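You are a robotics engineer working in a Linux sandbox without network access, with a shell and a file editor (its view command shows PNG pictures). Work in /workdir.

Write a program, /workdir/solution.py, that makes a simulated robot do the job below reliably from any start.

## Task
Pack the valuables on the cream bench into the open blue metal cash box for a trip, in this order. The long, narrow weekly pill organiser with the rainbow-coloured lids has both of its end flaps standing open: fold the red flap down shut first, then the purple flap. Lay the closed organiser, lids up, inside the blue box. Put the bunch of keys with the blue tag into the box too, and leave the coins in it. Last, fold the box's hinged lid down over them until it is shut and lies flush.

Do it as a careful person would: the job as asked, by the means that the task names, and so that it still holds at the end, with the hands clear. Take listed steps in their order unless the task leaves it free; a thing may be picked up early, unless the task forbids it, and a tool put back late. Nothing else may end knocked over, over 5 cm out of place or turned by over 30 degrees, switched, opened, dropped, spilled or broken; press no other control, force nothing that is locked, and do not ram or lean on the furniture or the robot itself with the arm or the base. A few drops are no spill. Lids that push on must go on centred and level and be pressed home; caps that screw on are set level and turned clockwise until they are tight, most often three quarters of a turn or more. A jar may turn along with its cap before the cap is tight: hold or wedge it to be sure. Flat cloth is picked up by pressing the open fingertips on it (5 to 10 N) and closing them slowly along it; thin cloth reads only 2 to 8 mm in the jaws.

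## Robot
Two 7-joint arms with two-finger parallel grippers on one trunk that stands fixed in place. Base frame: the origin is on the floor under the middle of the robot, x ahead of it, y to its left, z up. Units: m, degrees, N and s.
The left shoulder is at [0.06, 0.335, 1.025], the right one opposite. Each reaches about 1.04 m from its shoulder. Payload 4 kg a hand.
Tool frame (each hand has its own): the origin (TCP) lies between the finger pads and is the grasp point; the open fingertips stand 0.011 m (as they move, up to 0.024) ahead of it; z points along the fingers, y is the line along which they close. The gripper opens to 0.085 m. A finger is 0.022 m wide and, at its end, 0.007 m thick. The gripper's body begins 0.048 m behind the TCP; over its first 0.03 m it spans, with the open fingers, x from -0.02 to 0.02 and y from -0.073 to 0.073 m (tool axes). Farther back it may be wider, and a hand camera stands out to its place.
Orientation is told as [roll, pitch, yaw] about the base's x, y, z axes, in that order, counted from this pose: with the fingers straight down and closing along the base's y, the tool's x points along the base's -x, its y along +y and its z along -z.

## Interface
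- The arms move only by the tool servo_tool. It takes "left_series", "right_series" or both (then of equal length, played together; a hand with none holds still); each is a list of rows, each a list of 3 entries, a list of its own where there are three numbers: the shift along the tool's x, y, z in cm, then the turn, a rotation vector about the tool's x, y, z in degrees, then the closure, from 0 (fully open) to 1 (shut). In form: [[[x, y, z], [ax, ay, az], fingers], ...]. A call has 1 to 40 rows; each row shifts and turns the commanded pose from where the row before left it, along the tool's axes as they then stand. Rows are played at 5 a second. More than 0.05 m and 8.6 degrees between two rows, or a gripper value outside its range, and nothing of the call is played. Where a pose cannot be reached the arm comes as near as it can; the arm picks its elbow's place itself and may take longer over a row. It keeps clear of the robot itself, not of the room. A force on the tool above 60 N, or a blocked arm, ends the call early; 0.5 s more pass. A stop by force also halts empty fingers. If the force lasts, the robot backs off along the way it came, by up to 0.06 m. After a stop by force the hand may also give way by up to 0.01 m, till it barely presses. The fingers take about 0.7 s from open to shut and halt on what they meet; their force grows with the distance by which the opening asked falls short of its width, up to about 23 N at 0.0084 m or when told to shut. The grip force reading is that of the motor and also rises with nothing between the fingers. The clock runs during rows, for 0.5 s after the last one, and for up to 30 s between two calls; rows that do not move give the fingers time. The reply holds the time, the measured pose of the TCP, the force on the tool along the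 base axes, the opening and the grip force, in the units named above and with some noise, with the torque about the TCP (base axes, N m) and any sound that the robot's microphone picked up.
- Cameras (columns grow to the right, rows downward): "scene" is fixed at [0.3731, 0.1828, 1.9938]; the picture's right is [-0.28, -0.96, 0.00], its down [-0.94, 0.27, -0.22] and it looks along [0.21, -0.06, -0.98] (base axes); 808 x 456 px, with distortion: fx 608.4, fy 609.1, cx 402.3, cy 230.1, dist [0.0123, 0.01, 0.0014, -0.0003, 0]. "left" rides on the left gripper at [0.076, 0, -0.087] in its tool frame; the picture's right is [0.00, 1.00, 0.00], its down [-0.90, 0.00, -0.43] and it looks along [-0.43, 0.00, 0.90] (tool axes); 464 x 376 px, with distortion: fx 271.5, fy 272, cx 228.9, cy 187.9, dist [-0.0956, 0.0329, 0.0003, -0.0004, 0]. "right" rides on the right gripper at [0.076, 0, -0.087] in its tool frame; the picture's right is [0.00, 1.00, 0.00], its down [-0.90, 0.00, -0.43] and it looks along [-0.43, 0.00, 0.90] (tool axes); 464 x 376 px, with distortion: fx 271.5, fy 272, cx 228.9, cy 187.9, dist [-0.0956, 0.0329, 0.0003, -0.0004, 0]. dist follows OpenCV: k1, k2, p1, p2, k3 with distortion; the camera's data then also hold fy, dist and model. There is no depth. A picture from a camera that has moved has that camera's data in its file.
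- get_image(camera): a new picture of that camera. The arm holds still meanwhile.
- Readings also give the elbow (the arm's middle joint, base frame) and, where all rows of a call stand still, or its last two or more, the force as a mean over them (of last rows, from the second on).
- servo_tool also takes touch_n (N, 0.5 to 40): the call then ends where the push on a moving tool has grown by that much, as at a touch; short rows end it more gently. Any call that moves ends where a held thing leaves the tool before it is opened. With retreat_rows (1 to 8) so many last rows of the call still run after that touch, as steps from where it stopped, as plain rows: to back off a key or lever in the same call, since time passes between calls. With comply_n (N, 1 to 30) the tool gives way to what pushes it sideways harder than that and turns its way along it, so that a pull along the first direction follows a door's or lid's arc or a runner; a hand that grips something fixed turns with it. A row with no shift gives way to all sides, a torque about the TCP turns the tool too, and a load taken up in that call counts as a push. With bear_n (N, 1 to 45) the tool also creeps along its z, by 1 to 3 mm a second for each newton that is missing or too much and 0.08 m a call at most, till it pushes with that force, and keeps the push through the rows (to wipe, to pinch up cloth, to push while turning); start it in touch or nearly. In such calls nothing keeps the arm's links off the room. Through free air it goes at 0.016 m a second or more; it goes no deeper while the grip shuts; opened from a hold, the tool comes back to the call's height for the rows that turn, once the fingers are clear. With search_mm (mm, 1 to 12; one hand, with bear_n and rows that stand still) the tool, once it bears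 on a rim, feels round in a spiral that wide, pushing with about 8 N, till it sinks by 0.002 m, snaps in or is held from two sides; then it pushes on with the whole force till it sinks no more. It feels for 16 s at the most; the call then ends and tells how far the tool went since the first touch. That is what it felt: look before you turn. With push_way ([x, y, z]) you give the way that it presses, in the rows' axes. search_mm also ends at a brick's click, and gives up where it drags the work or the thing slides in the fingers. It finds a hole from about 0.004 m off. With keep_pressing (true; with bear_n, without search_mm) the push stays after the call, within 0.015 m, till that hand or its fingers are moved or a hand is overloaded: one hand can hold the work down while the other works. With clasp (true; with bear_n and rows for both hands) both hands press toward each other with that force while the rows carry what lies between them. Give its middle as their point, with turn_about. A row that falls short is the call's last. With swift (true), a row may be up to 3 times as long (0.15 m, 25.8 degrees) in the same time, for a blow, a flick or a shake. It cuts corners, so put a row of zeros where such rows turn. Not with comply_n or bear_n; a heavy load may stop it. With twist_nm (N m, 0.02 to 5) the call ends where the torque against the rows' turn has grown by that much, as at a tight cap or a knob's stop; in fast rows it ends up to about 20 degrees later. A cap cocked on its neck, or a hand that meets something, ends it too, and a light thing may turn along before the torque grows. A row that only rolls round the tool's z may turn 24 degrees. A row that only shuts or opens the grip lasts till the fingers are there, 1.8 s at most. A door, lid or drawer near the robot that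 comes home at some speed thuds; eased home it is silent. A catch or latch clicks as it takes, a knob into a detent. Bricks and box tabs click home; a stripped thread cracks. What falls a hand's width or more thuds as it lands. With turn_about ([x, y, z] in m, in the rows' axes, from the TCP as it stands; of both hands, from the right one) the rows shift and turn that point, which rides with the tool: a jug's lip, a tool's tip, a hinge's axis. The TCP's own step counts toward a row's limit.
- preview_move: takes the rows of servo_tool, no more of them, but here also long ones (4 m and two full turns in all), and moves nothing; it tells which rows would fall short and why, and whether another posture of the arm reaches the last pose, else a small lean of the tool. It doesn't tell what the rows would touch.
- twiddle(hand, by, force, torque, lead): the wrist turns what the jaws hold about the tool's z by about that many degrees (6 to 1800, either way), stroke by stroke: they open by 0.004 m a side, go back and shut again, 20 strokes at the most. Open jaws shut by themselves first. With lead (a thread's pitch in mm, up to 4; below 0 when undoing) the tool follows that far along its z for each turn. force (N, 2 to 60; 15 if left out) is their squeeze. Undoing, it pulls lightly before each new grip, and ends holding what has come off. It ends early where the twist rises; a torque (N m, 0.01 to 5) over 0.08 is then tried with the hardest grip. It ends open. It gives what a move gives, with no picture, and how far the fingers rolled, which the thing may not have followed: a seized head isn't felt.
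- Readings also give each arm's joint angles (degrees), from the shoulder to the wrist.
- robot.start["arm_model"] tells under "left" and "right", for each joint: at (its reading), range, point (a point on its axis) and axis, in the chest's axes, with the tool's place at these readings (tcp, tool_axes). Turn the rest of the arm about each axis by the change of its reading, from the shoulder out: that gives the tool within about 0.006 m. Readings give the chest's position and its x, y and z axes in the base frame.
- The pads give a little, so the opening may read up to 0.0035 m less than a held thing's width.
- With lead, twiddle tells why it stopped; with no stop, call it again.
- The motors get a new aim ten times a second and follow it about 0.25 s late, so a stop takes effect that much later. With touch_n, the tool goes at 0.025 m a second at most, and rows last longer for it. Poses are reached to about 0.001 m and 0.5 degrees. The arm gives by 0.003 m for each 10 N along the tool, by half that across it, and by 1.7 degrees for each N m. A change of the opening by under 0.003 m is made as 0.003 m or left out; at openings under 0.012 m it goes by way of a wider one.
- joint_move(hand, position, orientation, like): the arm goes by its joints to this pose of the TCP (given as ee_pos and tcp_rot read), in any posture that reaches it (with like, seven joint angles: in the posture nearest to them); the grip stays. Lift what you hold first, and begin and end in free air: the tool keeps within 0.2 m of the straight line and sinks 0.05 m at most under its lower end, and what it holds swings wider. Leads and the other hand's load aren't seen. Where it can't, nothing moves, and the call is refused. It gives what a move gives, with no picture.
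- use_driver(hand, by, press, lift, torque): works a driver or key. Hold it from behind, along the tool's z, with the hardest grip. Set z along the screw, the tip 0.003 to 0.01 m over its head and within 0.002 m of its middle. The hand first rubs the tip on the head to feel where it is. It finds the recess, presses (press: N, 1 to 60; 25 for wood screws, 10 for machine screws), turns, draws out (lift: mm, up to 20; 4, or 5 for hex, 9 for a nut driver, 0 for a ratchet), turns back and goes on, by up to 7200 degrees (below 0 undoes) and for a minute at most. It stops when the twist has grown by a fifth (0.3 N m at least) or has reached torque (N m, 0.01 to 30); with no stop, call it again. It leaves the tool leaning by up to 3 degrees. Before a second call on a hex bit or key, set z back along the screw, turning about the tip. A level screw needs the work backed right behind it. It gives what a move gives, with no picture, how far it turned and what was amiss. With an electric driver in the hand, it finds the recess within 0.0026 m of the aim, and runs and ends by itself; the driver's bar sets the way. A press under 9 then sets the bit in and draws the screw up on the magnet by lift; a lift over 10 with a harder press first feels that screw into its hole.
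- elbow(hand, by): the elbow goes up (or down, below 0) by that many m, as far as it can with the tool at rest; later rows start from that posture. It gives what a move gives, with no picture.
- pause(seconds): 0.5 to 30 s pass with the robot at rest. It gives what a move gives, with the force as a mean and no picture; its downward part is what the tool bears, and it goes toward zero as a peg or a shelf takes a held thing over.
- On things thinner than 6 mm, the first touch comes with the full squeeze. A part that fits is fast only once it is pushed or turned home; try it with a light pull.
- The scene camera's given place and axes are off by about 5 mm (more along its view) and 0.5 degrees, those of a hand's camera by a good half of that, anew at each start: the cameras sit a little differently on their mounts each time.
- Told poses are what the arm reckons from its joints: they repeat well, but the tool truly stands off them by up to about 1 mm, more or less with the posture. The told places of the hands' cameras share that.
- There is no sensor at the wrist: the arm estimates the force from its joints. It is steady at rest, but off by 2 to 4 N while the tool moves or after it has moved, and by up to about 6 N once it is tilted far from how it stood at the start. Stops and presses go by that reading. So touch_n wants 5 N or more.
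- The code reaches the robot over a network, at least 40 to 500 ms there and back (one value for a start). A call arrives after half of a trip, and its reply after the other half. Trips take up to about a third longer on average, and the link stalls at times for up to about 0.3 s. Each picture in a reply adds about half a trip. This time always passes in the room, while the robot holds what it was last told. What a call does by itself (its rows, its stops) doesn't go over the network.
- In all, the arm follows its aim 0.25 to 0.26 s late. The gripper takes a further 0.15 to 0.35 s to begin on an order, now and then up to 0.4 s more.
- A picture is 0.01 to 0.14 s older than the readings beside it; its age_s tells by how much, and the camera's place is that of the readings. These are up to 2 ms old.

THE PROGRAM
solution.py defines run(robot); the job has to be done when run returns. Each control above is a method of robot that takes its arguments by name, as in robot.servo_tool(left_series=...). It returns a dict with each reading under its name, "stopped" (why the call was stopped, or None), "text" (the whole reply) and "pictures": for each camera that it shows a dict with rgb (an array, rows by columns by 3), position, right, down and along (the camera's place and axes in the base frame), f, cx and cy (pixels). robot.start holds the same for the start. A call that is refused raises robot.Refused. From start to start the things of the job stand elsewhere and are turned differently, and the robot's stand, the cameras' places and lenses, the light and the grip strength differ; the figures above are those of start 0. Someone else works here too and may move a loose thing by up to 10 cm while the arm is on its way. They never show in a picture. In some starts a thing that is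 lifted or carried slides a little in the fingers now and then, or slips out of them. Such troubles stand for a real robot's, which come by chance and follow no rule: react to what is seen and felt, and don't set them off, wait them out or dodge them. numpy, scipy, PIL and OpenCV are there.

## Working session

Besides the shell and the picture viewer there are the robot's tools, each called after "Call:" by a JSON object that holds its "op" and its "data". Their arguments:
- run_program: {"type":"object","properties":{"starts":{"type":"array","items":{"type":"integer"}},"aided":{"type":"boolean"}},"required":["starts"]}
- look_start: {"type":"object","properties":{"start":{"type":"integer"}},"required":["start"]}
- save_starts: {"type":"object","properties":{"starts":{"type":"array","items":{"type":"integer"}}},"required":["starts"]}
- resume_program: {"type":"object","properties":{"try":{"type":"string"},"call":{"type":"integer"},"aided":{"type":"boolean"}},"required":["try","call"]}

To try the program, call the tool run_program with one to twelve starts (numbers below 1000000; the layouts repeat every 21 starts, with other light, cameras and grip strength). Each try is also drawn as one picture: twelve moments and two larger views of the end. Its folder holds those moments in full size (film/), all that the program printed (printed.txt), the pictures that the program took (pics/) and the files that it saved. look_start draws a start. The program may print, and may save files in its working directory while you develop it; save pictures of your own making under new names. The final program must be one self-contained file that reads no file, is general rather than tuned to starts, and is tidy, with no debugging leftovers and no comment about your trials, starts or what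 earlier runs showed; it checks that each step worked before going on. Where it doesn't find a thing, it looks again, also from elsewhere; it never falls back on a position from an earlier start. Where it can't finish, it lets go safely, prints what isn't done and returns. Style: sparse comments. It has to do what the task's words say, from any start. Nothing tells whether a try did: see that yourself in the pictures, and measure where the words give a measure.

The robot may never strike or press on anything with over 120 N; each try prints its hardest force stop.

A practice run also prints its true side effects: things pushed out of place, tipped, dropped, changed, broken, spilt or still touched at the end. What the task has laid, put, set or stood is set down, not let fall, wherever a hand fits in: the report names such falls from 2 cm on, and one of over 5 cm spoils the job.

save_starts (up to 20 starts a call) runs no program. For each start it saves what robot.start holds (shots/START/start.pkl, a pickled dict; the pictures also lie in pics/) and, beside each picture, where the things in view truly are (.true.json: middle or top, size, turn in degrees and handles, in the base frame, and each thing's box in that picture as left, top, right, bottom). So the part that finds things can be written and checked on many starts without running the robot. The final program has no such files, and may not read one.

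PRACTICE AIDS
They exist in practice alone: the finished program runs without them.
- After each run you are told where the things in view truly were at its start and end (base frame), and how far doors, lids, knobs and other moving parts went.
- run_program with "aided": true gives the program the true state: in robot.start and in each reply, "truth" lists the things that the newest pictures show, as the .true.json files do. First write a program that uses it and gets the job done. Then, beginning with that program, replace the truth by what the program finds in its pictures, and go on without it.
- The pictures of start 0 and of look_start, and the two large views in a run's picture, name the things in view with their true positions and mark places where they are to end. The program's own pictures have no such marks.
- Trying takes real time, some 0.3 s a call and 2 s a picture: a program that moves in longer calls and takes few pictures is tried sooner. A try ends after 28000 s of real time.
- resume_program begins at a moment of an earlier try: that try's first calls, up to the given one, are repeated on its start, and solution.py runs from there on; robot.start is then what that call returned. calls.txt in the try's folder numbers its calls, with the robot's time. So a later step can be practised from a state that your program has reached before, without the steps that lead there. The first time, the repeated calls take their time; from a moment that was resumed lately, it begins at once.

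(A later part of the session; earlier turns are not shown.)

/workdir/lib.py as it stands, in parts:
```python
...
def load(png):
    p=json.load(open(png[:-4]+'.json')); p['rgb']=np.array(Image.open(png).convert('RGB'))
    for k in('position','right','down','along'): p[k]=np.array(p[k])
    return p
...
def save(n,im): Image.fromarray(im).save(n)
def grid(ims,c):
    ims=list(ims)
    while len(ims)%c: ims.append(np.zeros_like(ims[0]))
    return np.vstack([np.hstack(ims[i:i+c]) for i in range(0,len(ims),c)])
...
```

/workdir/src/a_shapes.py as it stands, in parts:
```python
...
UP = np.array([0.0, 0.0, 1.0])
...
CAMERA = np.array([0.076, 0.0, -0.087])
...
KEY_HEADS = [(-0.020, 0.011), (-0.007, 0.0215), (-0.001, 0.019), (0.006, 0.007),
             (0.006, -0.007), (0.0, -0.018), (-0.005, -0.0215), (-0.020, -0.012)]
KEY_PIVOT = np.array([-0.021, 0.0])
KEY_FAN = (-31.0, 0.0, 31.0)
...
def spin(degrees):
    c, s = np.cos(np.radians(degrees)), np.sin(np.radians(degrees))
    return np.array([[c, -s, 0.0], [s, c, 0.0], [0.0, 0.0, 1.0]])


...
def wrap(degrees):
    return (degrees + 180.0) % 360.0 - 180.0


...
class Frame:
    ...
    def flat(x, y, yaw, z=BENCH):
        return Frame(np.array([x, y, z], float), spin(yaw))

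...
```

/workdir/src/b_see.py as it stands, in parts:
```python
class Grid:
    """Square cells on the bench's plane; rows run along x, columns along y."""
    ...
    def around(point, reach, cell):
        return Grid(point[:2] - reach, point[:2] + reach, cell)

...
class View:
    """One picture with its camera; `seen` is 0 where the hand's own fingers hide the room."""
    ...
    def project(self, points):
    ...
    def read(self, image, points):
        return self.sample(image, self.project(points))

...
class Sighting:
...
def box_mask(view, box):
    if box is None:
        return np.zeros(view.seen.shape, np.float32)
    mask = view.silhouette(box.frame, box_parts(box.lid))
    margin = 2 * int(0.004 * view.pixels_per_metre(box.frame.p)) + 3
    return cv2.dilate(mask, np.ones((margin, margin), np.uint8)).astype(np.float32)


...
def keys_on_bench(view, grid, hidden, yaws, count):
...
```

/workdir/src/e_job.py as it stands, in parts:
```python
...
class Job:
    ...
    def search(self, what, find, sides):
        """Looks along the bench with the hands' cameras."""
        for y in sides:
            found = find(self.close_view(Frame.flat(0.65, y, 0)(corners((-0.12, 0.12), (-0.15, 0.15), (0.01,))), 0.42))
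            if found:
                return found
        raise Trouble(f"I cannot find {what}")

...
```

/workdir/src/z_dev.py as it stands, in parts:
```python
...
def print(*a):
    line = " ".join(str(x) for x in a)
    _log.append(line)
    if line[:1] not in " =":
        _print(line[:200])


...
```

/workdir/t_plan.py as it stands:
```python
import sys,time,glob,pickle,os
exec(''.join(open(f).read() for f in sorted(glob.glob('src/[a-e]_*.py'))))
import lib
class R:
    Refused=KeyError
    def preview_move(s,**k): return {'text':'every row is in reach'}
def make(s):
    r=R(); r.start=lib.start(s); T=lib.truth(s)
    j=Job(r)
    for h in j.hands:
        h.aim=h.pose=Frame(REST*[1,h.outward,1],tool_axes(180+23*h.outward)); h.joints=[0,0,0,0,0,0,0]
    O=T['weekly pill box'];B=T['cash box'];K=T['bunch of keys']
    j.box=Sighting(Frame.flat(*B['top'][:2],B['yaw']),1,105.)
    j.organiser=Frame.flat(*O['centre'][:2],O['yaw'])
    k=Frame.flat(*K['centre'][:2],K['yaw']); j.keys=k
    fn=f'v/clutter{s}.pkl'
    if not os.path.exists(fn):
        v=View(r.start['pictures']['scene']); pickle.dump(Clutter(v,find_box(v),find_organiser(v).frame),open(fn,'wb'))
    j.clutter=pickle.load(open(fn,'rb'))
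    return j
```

```bash
cd /workdir; F='pack_keys|While|find_keys|choose|tn8|tn5| n1 |get_image (left|right)|left the tool'; awk '/== pack_keys/{f=1} f' runs/026_start103/log.txt | awk '/== let_go/{s=1} /== pack_keys/{s=0} !s' | grep -vE "mount_error|get_image scene" | sed -E 's/O\[[^K]*K/K/; s/B\[.*//; s/ j \[[^]]*\]//' | cut -c1-170
```

```text
== pack_keys
  [52] t110 l n21 tn- [0.328, 0.451, 1.099] F [0.1, 1.7, -0.3] w 0.0853  
  [53] joint_move [-11.7, -2.7, 12.0, 99.1, 0.4, 83.5, 53.7] None
    search_keys: ['[0.72, -0.522, 0.81] yaw 30.0 tilt 0.0 ERR [-7.0, -3.5] -4.0'] (5.0s)
    choose: right [0.688, -0.559, 0.954] yaw -120 lean [-11.0, -11.0] d0.676 bend 78-78 wind 257/257 (0.1s)
  [56] t121 r n15 tn- [0.688, -0.558, 0.954] F [1.1, 0.5, 1.0] w 0.0853  
  [57] get_image right  K[0.727, -0.519, 0.813] 34.0 t0 
    find_keys: q0.86 lid 0.0 [0.728, -0.518, 0.81] yaw 36.0 tilt 0.0 ERR [1.0, 0.5] 2.0 (3.8s)
    choose: right [0.728, -0.518, 0.822] yaw -54 lean [-0.0, -0.0] d0.716 bend 80-91 wind 315/313 (0.1s)
  [59] t131 r n16 tn- [0.728, -0.517, 0.899] F [1.7, 0.3, -0.1] w 0.0853  
  [60] get_image right  K[0.727, -0.519, 0.813] 34.0 t0 
    find_keys: q0.77 lid 0.0 [0.727, -0.516, 0.81] yaw 36.0 tilt 0.0 ERR [0.0, 2.5] 2.0 (4.6s)
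  [61] t141 r n16 tn8 [0.727, -0.516, 0.822] F [2.4, 0.4, -0.1] w 0.0853  
  [62] t142 r n1 tn- [0.728, -0.516, 0.827] F [2.4, 0.5, 4.2] w 0.0699  
  [63] t144 r n3 tn- [0.727, -0.515, 0.847] F [1.8, 0.6, -0.7] w 0.0699  
    choose: right [0.672, -0.093, 0.835] yaw -22 lean [-6.0, 0.0] d0.655 bend 65-73 wind 301/299 (2.4s)
  [65] t152 r n33 tn- [0.713, -0.409, 1.052] F [1.7, 0.6, -0.2] w 0.0 stopped in row 14 (right hand): the held thing left the tool thud
While putting the keys into the box: the right hand did not arrive (stopped in row 14 (right hand): the held thing left the tool; the commanded pose is now the measured o
== pack_keys
  [75] t172 r n15 tn- [0.33, -0.45, 1.099] F [2.8, -0.5, -0.8] w 0.0848  
    search_keys: ['[0.745, -0.388, 0.81] yaw 45.0 tilt 0.0 ERR [-7.0, -6.5] 8.0', '[0.44, -0.445, 0.81] yaw -135.0 tilt 0.0 ERR [-312.0, -64.0] -172.0', '[0.435, 0.778, 0
    choose: right [0.709, -0.42, 0.954] yaw -150 lean [-11.0, -11.0] d0.650 bend 71-71 wind 212/212 (0.2s)
  [78] t181 r n15 tn- [0.709, -0.42, 0.955] F [1.4, -0.1, 1.2] w 0.0848  
  [79] get_image right  K[0.752, -0.381, 0.813] 37.0 t0 
    find_keys: q0.82 lid 0.0 [0.754, -0.38, 0.81] yaw 40.0 tilt 0.0 ERR [2.0, 0.5] 3.0 (4.1s)
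    choose: right [0.754, -0.38, 0.822] yaw 130 lean [-0.0, -0.0] d0.719 bend 81-92 wind 128/125 (0.2s)
  [81] t190 r n18 tn- [0.755, -0.379, 0.902] F [-1.5, 2.2, 5.1] w 0.0848  
  [82] get_image right  K[0.752, -0.381, 0.813] 37.0 t0 
    find_keys: q0.73 lid 0.0 [0.755, -0.38, 0.81] yaw 38.0 tilt 0.0 ERR [3.0, 0.5] 1.0 (4.3s)
  [83] t196 r n16 tn8 [0.759, -0.379, 0.89] F [1.4, 0.6, 0.6] w 0.0848 stopped in row 6 (right hand): TOUCH 
While putting the keys into the box: the fingers met something on their way down.
== pack_keys
  [92] t217 r n15 tn- [0.33, -0.453, 1.102] F [1.3, 0.5, 0.0] w 0.0848  
    search_keys: ['[0.748, -0.388, 0.81] yaw 45.0 tilt 0.0 ERR [-4.5, -6.5] 8.0', '[0.718, 0.625, 0.81] yaw 75.0 tilt 0.0 ERR [-34.5, 1006.0] 38.0', '[0.43, 0.425, 0.81] 
    choose: right [0.709, -0.414, 0.955] yaw 180 lean [-11.0, -11.0] d0.650 bend 70-70 wind 182/182 (0.1s)
  [95] t226 r n15 tn- [0.709, -0.415, 0.956] F [1.6, 0.1, 1.3] w 0.0848  
  [96] get_image right  K[0.752, -0.381, 0.813] 37.0 t0 
    find_keys: q0.83 lid 0.0 [0.754, -0.38, 0.81] yaw 38.0 tilt 0.0 ERR [1.5, 0.5] 1.0 (3.7s)
    choose: right [0.754, -0.38, 0.822] yaw -40 lean [-0.0, -0.0] d0.719 bend 81-92 wind 318/315 (0.2s)
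  [98] t236 r n31 tn- [0.753, -0.381, 0.898] F [1.3, 0.0, 0.8] w 0.0848  
  [99] get_image right  K[0.752, -0.381, 0.813] 37.0 t0 
    find_keys: q0.77 lid 0.0 [0.752, -0.38, 0.81] yaw 42.0 tilt 0.0 ERR [-0.5, 0.5] 5.0 (3.6s)
  [100] t244 r n17 tn8 [0.751, -0.382, 0.822] F [1.7, 0.8, 0.1] w 0.0848  
  [101] t246 r n1 tn- [0.752, -0.381, 0.828] F [1.5, 1.3, 5.2] w 0.0647  
  [102] t247 r n3 tn- [0.75, -0.381, 0.848] F [1.0, 0.5, -1.8] w 0.0647  
    choose: right [0.655, -0.13, 0.835] yaw -22 lean [-6.0, 0.0] d0.627 bend 61-69 wind 301/298 (2.3s)
  [104] t255 r n27 tn- [0.715, -0.286, 1.081] F [1.0, -0.9, 0.1] w 0.0 stopped in row 15 (right hand): the held thing left the tool thud
While putting the keys into the box: the right hand did not arrive (stopped in row 15 (right hand): the held thing left the tool; the commanded pose is now the measured o
== pack_keys
  [114] t276 r n15 tn- [0.33, -0.45, 1.099] F [2.7, 1.1, -1.5] w 0.0853  
    search_keys: ['[0.7, -0.322, 0.81] yaw 30.0 tilt 0.0 ERR [-10.0, -5.5] -1.0', '[0.44, -0.445, 0.81] yaw -135.0 tilt 0.0 ERR [-270.0, -128.0] -166.0', '[0.435, 0.778, 
    choose: right [0.664, -0.355, 0.954] yaw -150 lean [-11.0, -11.0] d0.598 bend 62-62 wind 204/204 (0.2s)
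  [117] t285 r n14 tn- [0.664, -0.354, 0.954] F [2.3, -0.3, -1.0] w 0.0853  
  [118] get_image right  K[0.71, -0.317, 0.813] 31.0 t180 
    find_keys: q0.83 lid 0.0 [0.709, -0.317, 0.81] yaw 30.0 tilt 0.0 ERR [-1.0, 0.5] -1.0 (4.1s)
    choose: right [0.711, -0.322, 0.825] yaw 108 lean [6.0, -19.0] d0.712 bend 84-93 wind 110/109 (0.2s)
  [120] t294 r n24 tn- [0.717, -0.341, 0.877] F [2.0, -0.5, 0.5] w 0.0853  
  [121] get_image right  K[0.71, -0.317, 0.813] 31.0 t180 
    find_keys: q0.78 lid 0.0 [0.711, -0.32, 0.81] yaw 30.0 tilt 0.0 ERR [1.0, -2.5] -1.0 (4.5s)
  [122] t302 r n12 tn8 [0.714, -0.325, 0.825] F [1.7, 1.2, 0.5] w 0.0853  
  [123] t304 r n1 tn- [0.715, -0.326, 0.835] F [-1.1, 0.2, 12.3] w 0.0445  
While putting the keys into the box: the fingers did not close on it.
== pack_keys
  [136] t331 r n15 tn- [0.33, -0.451, 1.1] F [1.0, -0.1, -0.7] w 0.0848  
    search_keys: ['[0.718, -0.32, 0.81] yaw 30.0 tilt 0.0 ERR [-7.5, -6.0] 2.0', '[0.718, 0.625, 0.81] yaw 75.0 tilt 0.0 ERR [-7.5, 939.0] 47.0', '[0.43, 0.425, 0.81] yaw
    choose: right [0.657, -0.376, 0.937] yaw -150 lean [-21.0, -21.0] d0.542 bend 43-43 wind 222/222 (0.2s)
  [139] t340 r n14 tn- [0.658, -0.376, 0.937] F [1.5, -1.4, 0.4] w 0.0848  
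  [140] get_image right  K[0.725, -0.314, 0.813] 28.0 t180 
    find_keys: q0.81 lid 0.0 [0.726, -0.312, 0.81] yaw 26.0 tilt 0.0 ERR [0.5, 2.0] -2.0 (4.6s)
    choose: right [0.727, -0.318, 0.825] yaw 104 lean [5.0, -19.0] d0.719 bend 85-95 wind 106/105 (0.2s)
  [142] t350 r n23 tn- [0.732, -0.337, 0.876] F [1.3, -0.3, -0.1] w 0.0848  
  [143] get_image right  K[0.725, -0.314, 0.813] 28.0 t180 
    find_keys: q0.79 lid 0.0 [0.728, -0.315, 0.81] yaw 24.0 tilt 0.0 ERR [2.5, -1.0] -4.0 (3.9s)
  [144] t357 r n12 tn8 [0.729, -0.321, 0.825] F [1.6, 0.2, -0.5] w 0.0848  
  [145] t360 r n1 tn- [0.731, -0.322, 0.835] F [-0.8, -0.5, 10.3] w 0.0447  
While putting the keys into the box: the fingers did not close on it.
== pack_keys
  [157] t385 r n15 tn- [0.33, -0.45, 1.101] F [1.7, -0.5, -0.9] w 0.0853  
    search_keys: ['[0.735, -0.318, 0.81] yaw 30.0 tilt 0.0 ERR [-6.0, -4.5] 3.0', '[0.718, 0.625, 0.81] yaw 75.0 tilt 0.0 ERR [-23.5, 938.0] 48.0', '[0.43, 0.425, 0.81] y
    choose: right [0.675, -0.373, 0.937] yaw -150 lean [-21.0, -21.0] d0.557 bend 45-45 wind 221/221 (0.2s)
  [160] t395 r n14 tn- [0.675, -0.375, 0.938] F [1.7, -1.0, 0.3] w 0.0853  
  [161] get_image right  K[0.741, -0.313, 0.813] 27.0 t180 
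    find_keys: q0.80 lid 0.0 [0.741, -0.311, 0.81] yaw 24.0 tilt 0.0 ERR [0.0, 2.5] -3.0 (3.6s)
    choose: right [0.742, -0.314, 0.824] yaw 102 lean [2.0, -10.0] d0.714 bend 81-90 wind 99/97 (0.6s)
  [163] t404 r n18 tn- [0.744, -0.324, 0.878] F [1.6, 0.0, -0.1] w 0.0853  
  [164] get_image right  K[0.741, -0.313, 0.813] 27.0 t180 
    find_keys: q0.73 lid 0.0 [0.742, -0.312, 0.81] yaw 22.0 tilt 0.0 ERR [1.0, 0.5] -5.0 (5.0s)
  [165] t412 r n12 tn8 [0.744, -0.319, 0.842] F [2.2, -0.2, -0.1] w 0.0853 stopped in row 11 (right hand): TOUCH 
While putting the keys into the box: the fingers met something on their way down.
== pack_keys
  [175] t438 r n15 tn- [0.33, -0.45, 1.1] F [2.5, -0.4, -0.2] w 0.0853  
    search_keys: ['[0.735, -0.318, 0.81] yaw 30.0 tilt 0.0 ERR [-6.0, -4.5] 3.0', '[0.718, 0.625, 0.81] yaw 75.0 tilt 0.0 ERR [-23.5, 938.0] 48.0', '[0.43, 0.425, 0.81] y
    choose: right [0.675, -0.373, 0.937] yaw -150 lean [-21.0, -21.0] d0.557 bend 45-45 wind 221/221 (0.2s)
  [178] t447 r n14 tn- [0.675, -0.374, 0.937] F [1.9, 0.0, 0.1] w 0.0853  
  [179] get_image right  K[0.741, -0.313, 0.813] 27.0 t180 
    find_keys: q0.80 lid 0.0 [0.741, -0.312, 0.81] yaw 24.0 tilt 0.0 ERR [0.0, 1.5] -3.0 (4.0s)
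    choose: right [0.742, -0.315, 0.824] yaw 102 lean [2.0, -10.0] d0.714 bend 81-90 wind 99/97 (0.7s)
  [181] t457 r n18 tn- [0.743, -0.324, 0.878] F [0.9, 0.2, -1.1] w 0.0853  
  [182] get_image right  K[0.741, -0.313, 0.813] 27.0 t180 
    find_keys: q0.74 lid 0.0 [0.742, -0.312, 0.81] yaw 22.0 tilt 0.0 ERR [1.0, 0.5] -5.0 (4.9s)
  [183] t464 r n12 tn8 [0.743, -0.318, 0.841] F [1.7, 0.4, 0.0] w 0.0853 stopped in row 11 (right hand): TOUCH 
While putting the keys into the box: the fingers met something on their way down.
== pack_keys
  [192] t488 r n15 tn- [0.33, -0.451, 1.101] F [1.6, -0.1, -0.6] w 0.0853  
    search_keys: ['[0.735, -0.318, 0.81] yaw 30.0 tilt 0.0 ERR [-6.0, -4.5] 3.0', '[0.718, 0.625, 0.81] yaw 75.0 tilt 0.0 ERR [-23.5, 938.0] 48.0', '[0.43, 0.425, 0.81] y
    choose: right [0.675, -0.373, 0.937] yaw -150 lean [-21.0, -21.0] d0.557 bend 45-45 wind 221/221 (0.2s)
  [195] t498 r n14 tn- [0.676, -0.374, 0.938] F [2.9, -0.6, 1.2] w 0.0853  
  [196] get_image right  K[0.741, -0.313, 0.813] 27.0 t180 
    find_keys: q0.80 lid 0.0 [0.741, -0.311, 0.81] yaw 24.0 tilt 0.0 ERR [0.0, 2.5] -3.0 (4.0s)
    choose: right [0.742, -0.314, 0.824] yaw 102 lean [2.0, -10.0] d0.714 bend 81-90 wind 99/97 (0.6s)
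  [198] t507 r n18 tn- [0.744, -0.324, 0.879] F [1.1, 0.1, 0.1] w 0.0853  
  [199] get_image right  K[0.741, -0.313, 0.813] 27.0 t180 
    find_keys: q0.73 lid 0.0 [0.742, -0.314, 0.81] yaw 24.0 tilt 0.0 ERR [1.0, -0.5] -3.0 (4.7s)
  [200] t515 r n12 tn8 [0.744, -0.319, 0.84] F [1.5, 0.1, 0.0] w 0.0853 stopped in row 12 (right hand): TOUCH 
While putting the keys into the box: the fingers met something on their way down.
== pack_keys
  [210] t540 r n15 tn- [0.331, -0.451, 1.101] F [1.8, -0.3, 0.0] w 0.0853  
    search_keys: ['[0.735, -0.318, 0.81] yaw 30.0 tilt 0.0 ERR [-6.0, -4.5] 3.0', '[0.428, 0.775, 0.81] yaw -150.0 tilt 0.0 ERR [-313.5, 1088.0] -177.0', '[0.43, 0.425, 0
    choose: right [0.675, -0.373, 0.937] yaw -150 lean [-21.0, -21.0] d0.557 bend 45-45 wind 221/221 (0.2s)
  [213] t549 r n14 tn- [0.675, -0.374, 0.937] F [2.2, -0.7, -1.5] w 0.0853  
  [214] get_image right  K[0.741, -0.313, 0.813] 27.0 t180 
    find_keys: q0.80 lid 0.0 [0.741, -0.311, 0.81] yaw 24.0 tilt 0.0 ERR [0.0, 2.5] -3.0 (4.0s)
    choose: right [0.742, -0.314, 0.824] yaw 102 lean [2.0, -10.0] d0.714 bend 81-90 wind 99/97 (0.6s)
  [216] t558 r n18 tn- [0.744, -0.324, 0.879] F [2.5, 0.0, -0.3] w 0.0853  
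  [217] get_image right  K[0.741, -0.313, 0.813] 27.0 t180 
    find_keys: q0.74 lid 0.0 [0.742, -0.314, 0.81] yaw 24.0 tilt 0.0 ERR [1.0, -0.5] -3.0 (3.7s)
  [218] t565 r n12 tn8 [0.744, -0.319, 0.839] F [2.3, 0.4, -0.4] w 0.0853 stopped in row 12 (right hand): TOUCH 
While putting the keys into the box: the fingers met something on their way down.
```

View /workdir/runs/026_start103/film.png

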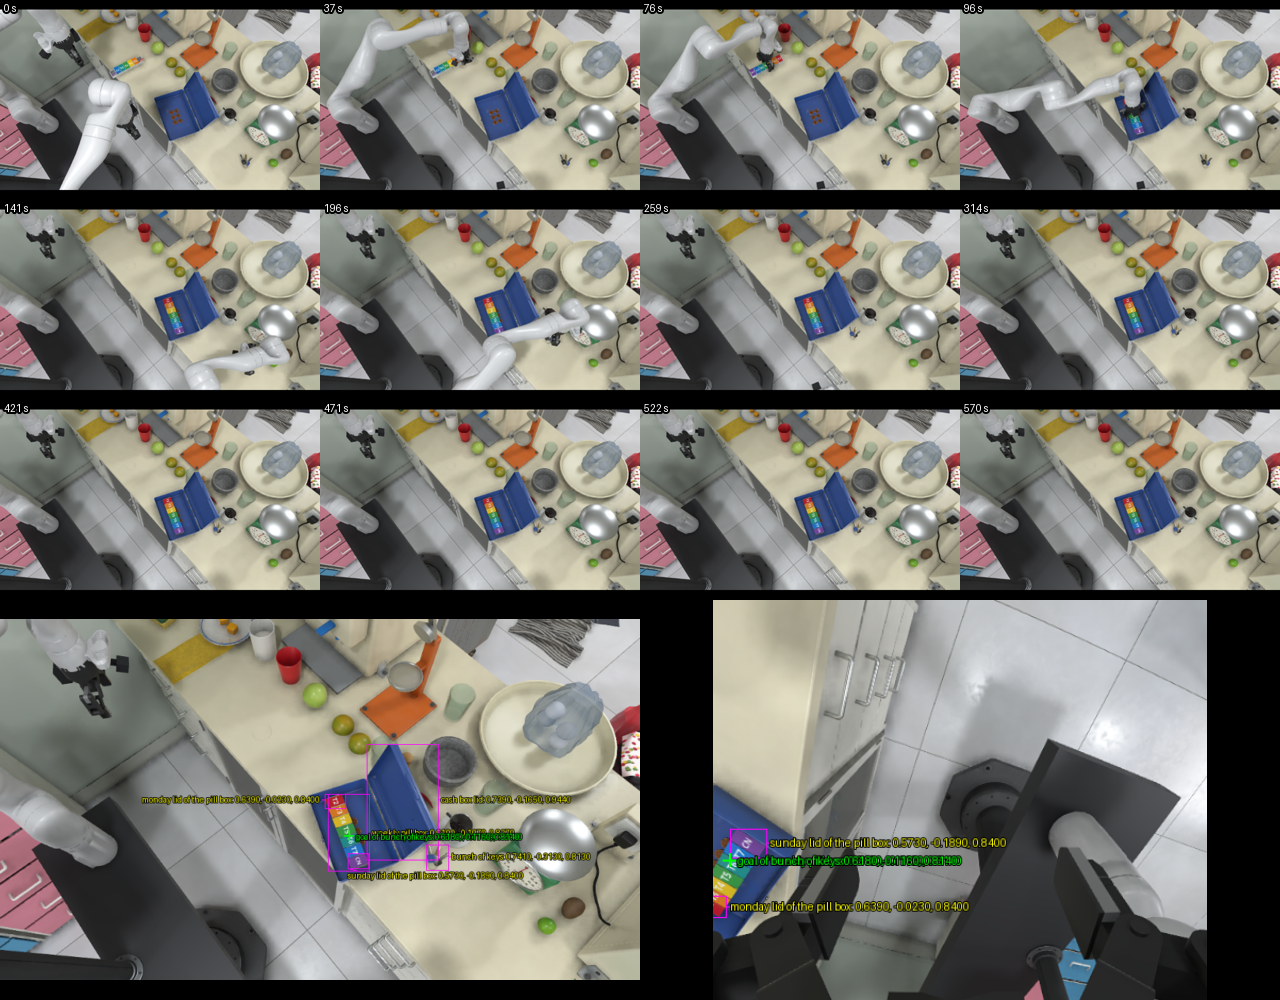

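```bash
cd /workdir && cat > kl.sh <<'EOF'
#!/bin/sh
# kl.sh RUNDIR : key-stage log without the re-surveys
awk '/== pack_keys/{f=1} /== shut_lid/{f=0} f' runs/$1/log.txt | awk '/== let_go/{s=1} /== pack_keys/{s=0} !s' | grep -vE "mount_error|get_image scene|search_keys|joint_move|box_has" | sed -E 's/O\[[^K]*K/K/; s/B\[.*//; s/ j \[[^]]*\]//; s/ lid 0.0//; s/ tilt 0.0//; s/\([0-9.]+s\)//' | cut -c1-150
EOF
chmod +x kl.sh; ./kl.sh 026_start102; ./kl.sh 026_start109
```

```text
== pack_keys
  [53] t123 l n20 tn- [0.33, 0.451, 1.1] F [2.0, 1.5, -0.5] w 0.0851  
    choose: right [0.583, -0.296, 0.954] yaw -120 lean [-11.0, -11.0] d0.520 bend 53-53 wind 224/224 
  [56] t132 r n12 tn- [0.583, -0.294, 0.954] F [-1.4, -1.6, 0.1] w 0.0851  
  [57] get_image right  K[0.612, -0.262, 0.813] -70.0 t0 
    find_keys: q0.80 [0.614, -0.262, 0.81] yaw -70.0 ERR [2.0, 0.0] 0.0 
    choose: right [0.614, -0.262, 0.822] yaw -172 lean [-0.0, -0.0] d0.588 bend 59-68 wind 162/159 
  [59] t140 r n10 tn- [0.614, -0.26, 0.898] F [-0.1, -2.0, 2.4] w 0.0851  
  [60] get_image right  K[0.612, -0.262, 0.813] -70.0 t0 
    find_keys: q0.71 [0.616, -0.261, 0.81] yaw -68.0 ERR [4.0, 1.0] 2.0 
  [61] t151 r n16 tn8 [0.616, -0.259, 0.822] F [-0.1, -0.7, 2.2] w 0.0851  
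  [62] t153 r n1 tn- [0.618, -0.259, 0.832] F [-2.3, -1.8, 14.8] w 0.0425  
While putting the keys into the box: the fingers did not close on it.
== pack_keys
  [74] t185 r n25 tn- [0.329, -0.45, 1.099] F [1.9, 1.2, 0.6] w 0.0851  
    choose: right [0.602, -0.285, 0.955] yaw -120 lean [-0.0, -15.0] d0.589 bend 70-70 wind 230/230 
  [77] t194 r n13 tn- [0.602, -0.284, 0.955] F [-1.8, -2.0, -0.1] w 0.0851  
  [78] get_image right  K[0.602, -0.24, 0.813] -11.0 t0 
    find_keys: q0.76 [0.605, -0.239, 0.81] yaw -12.0 ERR [2.5, 1.5] -1.0 
    choose: right [0.604, -0.24, 0.823] yaw 78 lean [-1.0, -5.0] d0.570 bend 54-63 wind 53/50 
  [80] t206 r n28 tn- [0.603, -0.247, 0.898] F [-0.1, 0.0, 0.9] w 0.0851  
  [81] get_image right  K[0.602, -0.24, 0.813] -11.0 t0 
    find_keys: q0.79 [0.603, -0.242, 0.81] yaw -10.0 ERR [0.5, -1.5] 1.0 
  [82] t213 r n16 tn8 [0.602, -0.243, 0.824] F [-0.1, 0.8, 1.8] w 0.0851  
  [83] t215 r n1 tn- [0.605, -0.243, 0.835] F [-1.2, 0.7, 1.3] w 0.0152 stopped in row 1 (right hand): the held thing left the tool 
While putting the keys into the box: the fingers did not close on it.
== pack_keys
  [96] t249 l n19 tn- [0.33, 0.451, 1.1] F [0.5, -0.3, -0.7] w 0.0851  
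    choose: right [0.639, -0.289, 0.955] yaw 90 lean [11.0, 11.0] d0.683 bend 100-100 wind 71/71 
  [99] t258 r n14 tn- [0.638, -0.29, 0.955] F [-2.3, -0.5, -0.1] w 0.0851  
  [100] get_image right  K[0.61, -0.329, 0.813] -14.0 t0 
    find_keys: q0.76 [0.615, -0.33, 0.81] yaw -12.0 ERR [4.5, -0.5] 2.0 
    choose: right [0.615, -0.33, 0.822] yaw 78 lean [-0.0, -0.0] d0.584 bend 59-68 wind 58/55 
  [102] t264 r n5 tn- [0.614, -0.329, 0.897] F [-1.3, -1.0, -0.3] w 0.0851  
  [103] get_image right  K[0.61, -0.329, 0.813] -14.0 t0 
    find_keys: q0.82 [0.613, -0.33, 0.81] yaw -14.0 ERR [2.5, -0.5] 0.0 
  [104] t272 r n16 tn8 [0.613, -0.33, 0.822] F [0.1, -2.9, 1.1] w 0.0851  
  [105] t274 r n1 tn- [0.613, -0.329, 0.827] F [-0.1, -2.2, 5.1] w 0.07  
  [106] t276 r n3 tn- [0.612, -0.33, 0.848] F [0.7, -1.3, -1.6] w 0.07  
    choose: right [0.617, -0.071, 0.835] yaw -152 lean [4.0, 4.0] d0.673 bend 78-87 wind 170/168 
  [108] t288 r n39 tn- [0.617, -0.071, 0.903] F [-0.4, -1.4, 1.2] w 0.07  
  [110] t294 r n21 tn5 [0.618, -0.072, 0.833] F [-2.2, -1.0, -0.8] w 0.07 stopped in row 20 (right hand): TOUCH 
  [111] t295 r n1 tn- [0.618, -0.072, 0.833] F [-2.2, -0.8, -1.0] w 0.0851  
  [112] t297 r n5 tn- [0.616, -0.072, 0.903] F [-0.4, -1.9, 0.3] w 0.0851  
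    choose: right [0.62, -0.074, 0.968] yaw -120 lean [11.0, -11.0] d0.693 bend 94-94 wind 211/211 
  [114] t299 r n7 tn- [0.62, -0.074, 0.968] F [-1.4, -0.1, -1.9] w 0.0851  
  [115] get_image right  K[0.62, -0.071, 0.818] 120.0 t9 
    find_keys_in_box: q0.67 [0.618, -0.067, 0.816] yaw 120.0 ERR [-2.4, 4.4] 0.0 
== pack_keys
  [48] t116 l n20 tn- [0.331, 0.451, 1.101] F [-0.2, 1.0, 0.4] w 0.0848  
    choose: right [0.704, -0.497, 0.954] yaw -150 lean [-11.0, -11.0] d0.667 bend 75-75 wind 220/220 
  [52] t129 r n15 tn- [0.705, -0.495, 0.954] F [0.2, 1.4, -1.0] w 0.0852  
  [53] get_image right  K[0.737, -0.461, 0.813] -106.0 t0 
    find_keys: q0.81 [0.887, -0.527, 0.81] yaw 2.0 ERR [150.0, -66.0] 108.0 
While putting the keys into the box: no hand has room for the next move.
== pack_keys
  [69] t181 l n19 tn- [0.33, 0.449, 1.099] F [0.5, -1.6, -0.4] w 0.0848  
    choose: right [0.691, -0.465, 0.954] yaw 180 lean [-15.0, 0.0] d0.611 bend 61-61 wind 176/176 
  [72] t191 r n14 tn- [0.692, -0.464, 0.956] F [0.4, 1.4, 0.8] w 0.0852  
  [73] get_image right  K[0.737, -0.461, 0.813] -106.0 t0 
    find_keys: q0.79 [0.737, -0.462, 0.81] yaw -104.0 ERR [0.0, -1.0] 2.0 
    choose: right [0.736, -0.461, 0.823] yaw -26 lean [-4.0, 2.0] d0.680 bend 69-77 wind 332/331 
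  [75] t201 r n22 tn- [0.731, -0.456, 0.899] F [1.6, 0.0, -0.3] w 0.0852  
  [76] get_image right  K[0.737, -0.461, 0.813] -106.0 t0 
    find_keys: q0.83 [0.737, -0.458, 0.81] yaw -104.0 ERR [0.0, 3.0] 2.0 
  [77] t210 r n16 tn8 [0.736, -0.454, 0.824] F [0.4, -0.6, 0.0] w 0.0852  
  [78] t212 r n1 tn- [0.739, -0.452, 0.836] F [1.9, 3.9, 11.8] w 0.0444  
While putting the keys into the box: the fingers did not close on it.
== pack_keys
  [97] t257 l n19 tn- [0.329, 0.45, 1.098] F [0.0, -1.9, -0.6] w 0.0848  
    choose: right [0.708, -0.499, 0.954] yaw -120 lean [-11.0, -11.0] d0.671 bend 76-76 wind 251/251 
  [100] t267 r n15 tn- [0.708, -0.499, 0.956] F [0.0, 0.3, 0.5] w 0.0852  
  [101] get_image right  K[0.736, -0.461, 0.813] -90.0 t0 
    find_keys: q0.86 [0.737, -0.462, 0.81] yaw -90.0 ERR [1.0, -0.5] 0.0 
    choose: right [0.737, -0.462, 0.822] yaw 180 lean [-0.0, -0.0] d0.712 bend 79-90 wind 183/181 
  [103] t276 r n16 tn- [0.737, -0.462, 0.898] F [1.9, 1.3, 1.0] w 0.0852  
  [104] get_image right  K[0.736, -0.461, 0.813] -90.0 t0 
    find_keys: q0.73 [0.739, -0.458, 0.81] yaw -90.0 ERR [3.0, 2.5] 0.0 
  [105] t284 r n16 tn8 [0.738, -0.458, 0.823] F [0.5, 1.0, 0.1] w 0.0852  
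  [106] t286 r n1 tn- [0.739, -0.458, 0.826] F [0.6, 1.7, 4.5] w 0.07  
  [107] t289 r n3 tn- [0.739, -0.458, 0.847] F [1.7, 0.4, -0.4] w 0.07  
    choose: right [0.587, -0.002, 0.834] yaw -167 lean [6.0, -0.0] d0.677 bend 77-86 wind 151/150 
  [109] t297 r n23 tn- [0.586, -0.001, 0.901] F [0.5, -0.2, -0.8] w 0.07  
  [111] t303 r n21 tn5 [0.587, -0.001, 0.832] F [2.6, 1.2, 0.7] w 0.07 stopped in row 20 (right hand): TOUCH 
  [112] t304 r n1 tn- [0.586, -0.002, 0.832] F [1.8, 0.0, 0.4] w 0.0848  
  [113] t306 r n5 tn- [0.586, -0.002, 0.903] F [1.4, -0.5, -0.2] w 0.0848  
    choose: right [0.611, -0.038, 0.968] yaw -120 lean [11.0, -11.0] d0.697 bend 94-94 wind 208/208 
  [115] t309 r n9 tn- [0.61, -0.038, 0.967] F [1.1, -0.8, -0.9] w 0.0848  
  [116] get_image right  K[0.582, -0.003, 0.817] -76.0 t0 
    find_keys_in_box: q0.71 [0.594, -0.002, 0.816] yaw -40.0 ERR [12.2, 0.6] 36.0 
```

```bash
cd /workdir
cat > t_kerr.py <<'EOF'
exec(open('t_inbox.py').read().split("def cases")[0])
def logpics(d):
    lines=open(d+'/log.txt').read().split('\n')
    pics=sorted((p for p in glob.glob(d+'/pics/*.png') if not p.split('/')[-1].startswith('000')),key=lambda p:int(p.split('/')[-1].split('_')[0]))
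    n=0
    for i,l in enumerate(lines):
        if 'get_image' not in l: continue
        n+=1
        nxt=[]
        for x in lines[i+1:]:
            if x.startswith('  ['): break
            nxt.append(x)
        if n<=len(pics): yield pics[n-1],l,nxt,lines[:i]
def tool_of(c):
    A=np.array([c['right'],c['down'],c['along']])
    T=np.array([[0,1,0],[-0.90,0,-0.43],[-0.43,0,0.90]]); T/=np.linalg.norm(T,axis=1)[:,None]
    Rm=A.T@T; return Frame(c['position']-Rm@CAMERA,Rm)
if __name__=='__main__':
  rows=[]
  for d in sorted(glob.glob('runs/02[0-9]_start*')):
    if not os.path.exists(d+'/log.txt'): continue
    for p,l,nxt,_ in logpics(d):
        for x in nxt:
            m=re.search(r'(find_keys|fit_organiser): q(\S+) .*ERR \[([^\]]*)\] (\S+)',x)
            if m and 'scene' not in l:
                e=np.array(eval(m.group(3))+(0,)); 
                if np.abs(e).max()>9 or float(m.group(2))<0.68: continue
                k='K' if m.group(1)=='find_keys' else 'O'
                t=re.search(k+r'\[([^\]]*)\] (\S+) t(\S+)',l); P=np.array(eval(t.group(1)))
                if float(t.group(3))>2 or P[2]>0.822: continue
                c=lib.load(p); tool=tool_of(c); ray=P-c['position']
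                rows.append((k,d,e,float(m.group(4)),float(t.group(2)),tool.R,ray)); break
  for k in 'KO':
    for near in (True,False):
        R_=[r for r in rows if r[0]==k and (np.linalg.norm(r[6])<0.2)==near]
        et=np.array([r[2]@r[5] for r in R_]); ek=np.array([r[2]@spin(r[4]) for r in R_])
        print(k,'near' if near else 'far',len(R_),'tool mean',et.mean(0).round(2),'sd',et.std(0).round(2),'thing mean',ek.mean(0).round(2),'sd',ek.std(0).round(2),'base',np.mean([r[2] for r in R_],0).round(2),'yaw',np.mean([r[3] for r in R_]).round(2),np.std([r[3] for r in R_]).round(2))
    R_=[r for r in rows if r[0]==k]
    A=np.vstack([np.hstack([r[5][:2,:2],spin(r[4])[:2,:2],np.eye(2),(r[6][:2]/-r[6][2])[:,None]]) for r in R_]); b=np.concatenate([r[2][:2] for r in R_])
    w=np.linalg.lstsq(A,b,rcond=None)[0]; print(' tool xy, thing xy, base xy, height',w.round(2),'rms',b.std().round(2),'->',(A@w-b).std().round(2))
EOF
python t_kerr.py
```

```text
K near 33 tool mean [ 1.97 -0.15 -0.01] sd [1.18 1.7  0.04] thing mean [-0.44  1.22  0.  ] sd [1.67 1.92 0.  ] base [1.34 1.44 0.  ] yaw 1.67 1.73
K far 35 tool mean [0.42 0.56 0.11] sd [1.   1.13 0.28] thing mean [0.73 0.34 0.  ] sd [1.09 1.01 0.  ] base [ 0.99 -0.19  0.  ] yaw 1.06 1.22
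 tool xy, thing xy, base xy, height [-0.93 -0.24 -0.16  0.28  1.44  0.37 -5.07] rms 1.39 -> 1.05
O near 34 tool mean [-0.12 -0.17  0.09] sd [1.01 0.8  0.23] thing mean [0.13 0.3  0.  ] sd [1.04 0.75 0.  ] base [ 0.14 -0.11  0.  ] yaw -0.04 0.33
O far 92 tool mean [ 0.09 -0.23  0.03] sd [0.71 0.99 0.21] thing mean [0.2  0.23 0.  ] sd [0.84 0.89 0.  ] base [ 0.08 -0.04  0.  ] yaw -0.0 0.37
 tool xy, thing xy, base xy, height [-0.17 -0.24  0.18  0.18  0.07 -0.12 -0.46] rms 0.91 -> 0.85
```

```bash
cd /workdir && cat > t_kerr2.py <<'EOF'
exec(open('t_kerr.py').read().split("if __name__")[0])
def dataset():
  D=[]
  for d in sorted(glob.glob('runs/02[0-9]_start*')):
    if not os.path.exists(d+'/log.txt'): continue
    L=open(d+'/log.txt').read().split('\n')
    me=lambda x:np.array([float(v) for v in re.search(r'\[(.*?)\]',x).group(1).split()])/1000
    M={'left':np.zeros(3),'right':np.zeros(3)}
    if 'mount_error' in L[0]: M={'left':me(L[0]),'right':me(L[1])}
    for p,l,nxt,_ in logpics(d):
        side='left' if 'left' in l else 'right' if 'right' in l else None
        if not side: continue
        for x in nxt:
            if 'mount_error' in x: M[side]=me(x)
        if any('find_keys:' in x for x in nxt):
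            t=re.search(r'K\[([^\]]*)\] (\S+) t(\S+)',l); b=re.search(r'B\[([^\]]*)\] (\S+)',l)
            D.append((p,M[side].copy(),np.array(eval(t.group(1))),float(t.group(2)),float(t.group(3)),np.array(eval(b.group(1))),float(b.group(2))))
  return D
def kview(p,e):
    c=lib.load(p); tool=tool_of(c)
    return View({**c,'position':c['position']+tool.R@e},tool,0.085),tool
if __name__=='__main__':
  D=dataset(); pickle.dump(D,open('v/keys.pkl','wb'))
  from multiprocessing import Pool
  def one(a):
    (p,e,K,yaw,tilt,B,byaw),dz=a
    v,tool=kview(p,e); box=Sighting(Frame.flat(*B[:2],byaw),1,105.)
    v.eye=v.eye+dz*UP
    s=keys_on_bench(v,Grid.around(K,0.065,0.001),box_mask(v,box),yaw+np.arange(-8,9,2),1)[0]
    er=(s.frame.p-K)*[1000,1000,0]
    return np.r_[er@tool.R,er@spin(yaw),er,wrap(s.frame.yaw-yaw),s.quality,np.linalg.norm(v.eye-K)<0.2]
  with Pool(os.cpu_count()) as P:
    for dz in (0,0.002,0.004,0.006):
        r=np.array(P.map(one,[(x,dz) for x in D])); r=r[r[:,10]>0.66]
        for near in (1,0):
            q=r[r[:,11]==near]; print(dz,near,len(q),'tool',q[:,:2].mean(0).round(2),'keys',q[:,3:5].mean(0).round(2),'base',q[:,6:8].mean(0).round(2),'rms',np.sqrt((q[:,6:8]**2).sum(1).mean()).round(2),'max',np.hypot(q[:,6],q[:,7]).max().round(1),'yaw',q[:,9].mean().round(1),'q',q[:,10].mean().round(3))
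EOF
nproc; time python t_kerr2.py
```

```text
2
0 1 39 tool [ 1.7  -0.26] keys [-0.15  0.82] base [1.36 1.23] rms 2.69 max 5.1 yaw 0.9 q 0.769
0 0 42 tool [0.46 0.35] keys [0.79 0.59] base [0.95 0.05] rms 1.84 max 5.0 yaw 0.5 q 0.809
0.002 1 39 tool [ 0.82 -0.3 ] keys [-0.19  0.94] base [1.08 1.23] rms 2.39 max 6.1 yaw 0.8 q 0.761
0.002 0 42 tool [0.54 0.37] keys [0.87 0.62] base [1.02 0.12] rms 1.9 max 4.0 yaw 0.5 q 0.804
0.004 1 39 tool [-0.28 -0.3 ] keys [-0.27  0.97] base [0.85 1.18] rms 2.47 max 5.4 yaw 0.6 q 0.751
0.004 0 42 tool [0.52 0.44] keys [0.94 0.69] base [1.1 0.1] rms 2.02 max 4.0 yaw 0.4 q 0.798
0.006 1 39 tool [-1.13 -0.43] keys [-0.38  0.93] base [0.59 1.23] rms 2.96 max 5.1 yaw 0.6 q 0.741
0.006 0 42 tool [0.55 0.45] keys [0.94 0.7 ] base [1.14 0.14] rms 2.17 max 4.1 yaw 0.7 q 0.792
real	1m43.737s
user	3m20.108s
sys	0m0.804s
```

```bash
cd /workdir && cat > t_kerr3.py <<'EOF'
exec(open('t_kerr2.py').read().split("if __name__=='__main__':\n  D")[0])
D=pickle.load(open('v/keys.pkl','rb'))
crops=[];ups=[]
xs=np.arange(-0.05,0.05,0.0004); X,Y=np.meshgrid(xs,-xs)
for p,e,K,yaw,tilt,B,byaw in D:
    v,tool=kview(p,e)
    P=Frame.flat(*K[:2],yaw,0.813)(np.stack([X,Y,0*X],-1))
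    im=cv2.remap(v.rgb,*v.project(P).astype(np.float32).transpose(2,0,1),cv2.INTER_CUBIC).clip(0,1)
    crops.append((im,tilt,np.linalg.norm(v.eye-K)<0.2))
def over_(im):
    im=(im*255).astype(np.uint8).copy()
    f=lambda q:np.round((np.asarray(q)*[1,-1]+0.05)/0.0004).astype(np.int32)
    cv2.polylines(im,[f(KEY_HEADS)],True,(255,0,255),1)
    cv2.circle(im,tuple(int(t) for t in f(KEY_PIVOT)),int(0.0125/0.0004),(255,0,255),1)
    for a in KEY_FAN:
        blade = np.array([(0.025, -0.004), (0.054, -0.0035), (0.054, 0.0035), (0.025, 0.004)])
        cv2.polylines(im,[f(KEY_PIVOT + blade @ spin(a)[:2, :2].T)],True,(255,0,255),1)
    return im
near=[c[0] for c in crops if c[2] and c[1]<5]; far=[c[0] for c in crops if not c[2] and c[1]<5]; fl=[c[0] for c in crops if c[1]>170]
u=lambda im:(im*255).astype(np.uint8)
ims=[u(np.mean(near,0)),over_(np.mean(near,0)),u(np.mean(far,0)),over_(np.mean(far,0)),over_(np.mean(fl,0))]+[u(c) for c in near[::4][:10]]+[u(c) for c in far[::8][:5]]
lib.save('v/kmean.png',lib.grid(ims,5))
EOF
python t_kerr3.py
```

```text
(no output)
```

View /workdir/v/kmean.png

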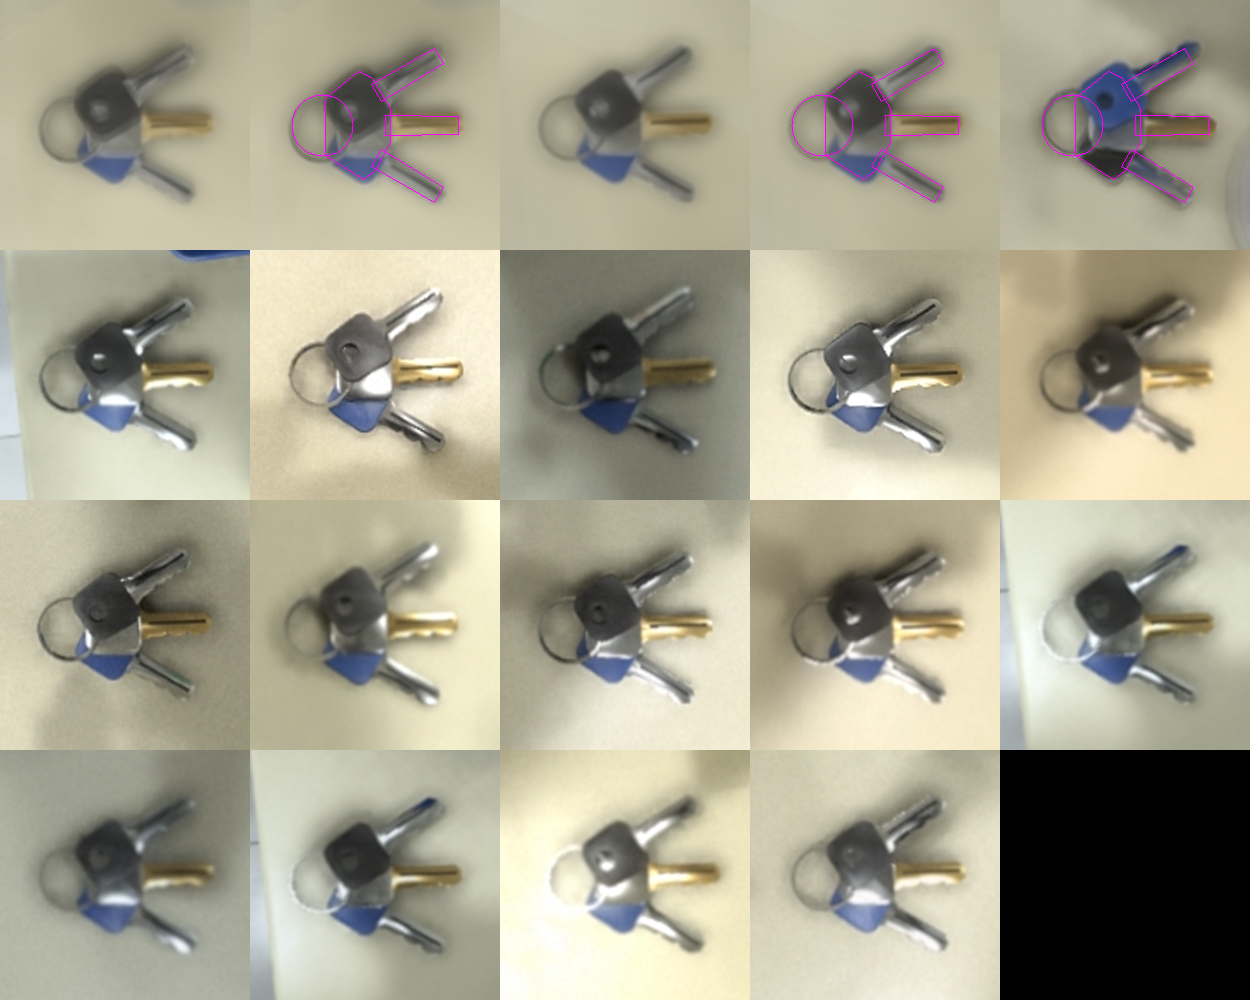

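```bash
cd /workdir && cat > t_kgrip.py <<'EOF'
import glob,re,sys,numpy as np
for d in sorted(glob.glob('runs/0[1-9][0-9]_start*')):
    if d[5:8]<(sys.argv[1] if len(sys.argv)>1 else '020'): continue
    try: L=open(d+'/log.txt').read().split('\n')
    except: continue
    inkeys=False
    for i,l in enumerate(L):
        if l.startswith('=='): inkeys='pack_keys' in l
        if inkeys and ' tn8 ' in l:
            ch=[x for x in L[:i] if 'choose' in x][-1]; im=[x for x in L[:i] if 'get_image' in x][-1]
            fk=[x for x in L[:i] if 'find_keys' in x][-1]
            K=re.search(r'K\[([^\]]*)\] (\S+) t(\S+)',im); P=np.array(eval(K.group(1))); yaw=float(K.group(2))
            ty=float(re.search(r'yaw (\S+)',ch).group(1))+float(re.search(r'yaw (\S+)',fk).group(1))-float(re.search(r'yaw (\S+)',[x for x in L[:i] if 'find_keys' in x][-2]).group(1))
            lean=np.hypot(*eval(re.search(r'lean (\[[^\]]*\])',ch).group(1)))
            at=np.array(eval(re.search(r'(\[0\.[^\]]*\])',l).group(1))); e=(at-P)[:2]; a=np.radians(yaw)
            w=re.search(r'w (\S+)',L[i+1]); after=next((x for x in L[i+1:] if x.startswith('While') or x.startswith('==')),'')
            print(d[5:],'askew %4.0f lean %2.0f'%((ty-yaw)%180-90,lean),'along %5.1f across %5.1f'%(1000*(e@[np.cos(a),np.sin(a)]),1000*(e@[-np.sin(a),np.cos(a)])),'t'+K.group(3),'w',w and w.group(1),after[36:90])
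EOF
python t_kgrip.py
```

```text
020_start10 askew    4 lean  0 along  -1.4 across   3.9 t0 w 0.0701 
020_start11 askew    1 lean  0 along   0.0 across  -2.0 t0 w 0.07 
020_start12 askew    0 lean  0 along  -2.3 across  -2.2 t0 w 0.07 
020_start13 askew    1 lean  0 along   1.4 across   0.1 t0 w 0.0699 
020_start14 askew   -1 lean  0 along  -1.2 across  -0.7 t0 w 0.0699 
020_start9 askew    5 lean  0 along   1.4 across  -1.7 t0 w 0.0  the fingers did not close on it.
020_start9 askew    4 lean  0 along   0.7 across   1.2 t0 w 0.0701 
021_start15 askew    2 lean  0 along   1.1 across   1.9 t0 w 0.07 
021_start16 askew   -1 lean  4 along  -3.1 across  -2.7 t0 w 0.0699 
021_start17 askew    1 lean  0 along  -0.7 across   4.4 t0 w 0.0699 
021_start18 askew  -10 lean  0 along   0.7 across   1.9 t0 w 0.0664 
021_start19 askew    2 lean  5 along   0.8 across   3.0 t0 w 0.07 
021_start20 askew    5 lean  0 along  -0.3 across   2.0 t0 w 0.07 
024_start29 askew    1 lean  0 along   0.9 across   2.9 t0 w 0.0699 
025_start10 askew    4 lean  0 along   0.9 across   1.1 t0 w 0.0701  forced drop.
025_start6 askew    2 lean  0 along   2.2 across  -0.1 t0 w 0.07  forced drop.
026_start101 askew    1 lean  0 along  -0.4 across   2.2 t0 w 0.07 
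026_start102 askew  -10 lean  0 along  -1.5 across   4.8 t0 w 0.0425  the fingers did not close on it.
026_start102 askew    1 lean  5 along   0.6 across  -2.9 t0 w 0.0152  the fingers did not close on it.
026_start102 askew    0 lean  0 along   3.2 across  -0.2 t0 w 0.07 
026_start103 askew    2 lean  0 along   1.7 across   2.5 t0 w 0.0699  the right hand did not arrive (stopped in row 14 (rig
026_start103 askew    1 lean  0 along   6.8 across  -2.6 t0 w None  the fingers met something on their way down.
026_start103 askew   17 lean  0 along  -1.4 across  -0.2 t0 w 0.0647  the right hand did not arrive (stopped in row 15 (rig
026_start103 askew  -13 lean 20 along  -0.7 across  -8.9 t180 w 0.0445  the fingers did not close on it.
026_start103 askew  -16 lean 20 along   0.2 across  -8.1 t180 w 0.0447  the fingers did not close on it.
026_start103 askew  -17 lean 10 along  -0.1 across  -6.7 t180 w None  the fingers met something on their way down.
026_start103 askew  -17 lean 10 along  -0.5 across  -5.4 t180 w None  the fingers met something on their way down.
026_start103 askew  -15 lean 10 along  -0.1 across  -6.7 t180 w None  the fingers met something on their way down.
026_start103 askew  -15 lean 10 along  -0.1 across  -6.7 t180 w None  the fingers met something on their way down.
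026_start104 askew    3 lean  0 along  -0.2 across   1.0 t0 w 0.07 
026_start105 askew    2 lean  0 along  -4.4 across  -2.4 t0 w 0.0701 
026_start106 askew    2 lean  0 along  -0.4 across   4.2 t0 w 0.0699 
026_start107 askew    1 lean  0 along   0.4 across  -0.9 t0 w 0.07 
026_start109 askew  -10 lean  4 along  -6.5 across  -2.9 t0 w 0.0444  the fingers did not close on it.
026_start109 askew    0 lean  0 along  -3.0 across   2.0 t0 w 0.07 
026_start110 askew    3 lean  0 along  -2.3 across   2.1 t0 w 0.0699 
026_start45 askew   -2 lean  0 along  -4.6 across   4.5 t0 w 0.0698 
026_start66 askew    0 lean  0 along  -4.7 across   3.5 t0 w 0.07 
026_start87 askew    0 lean  0 along  -1.6 across   4.2 t0 w 0.07 
```

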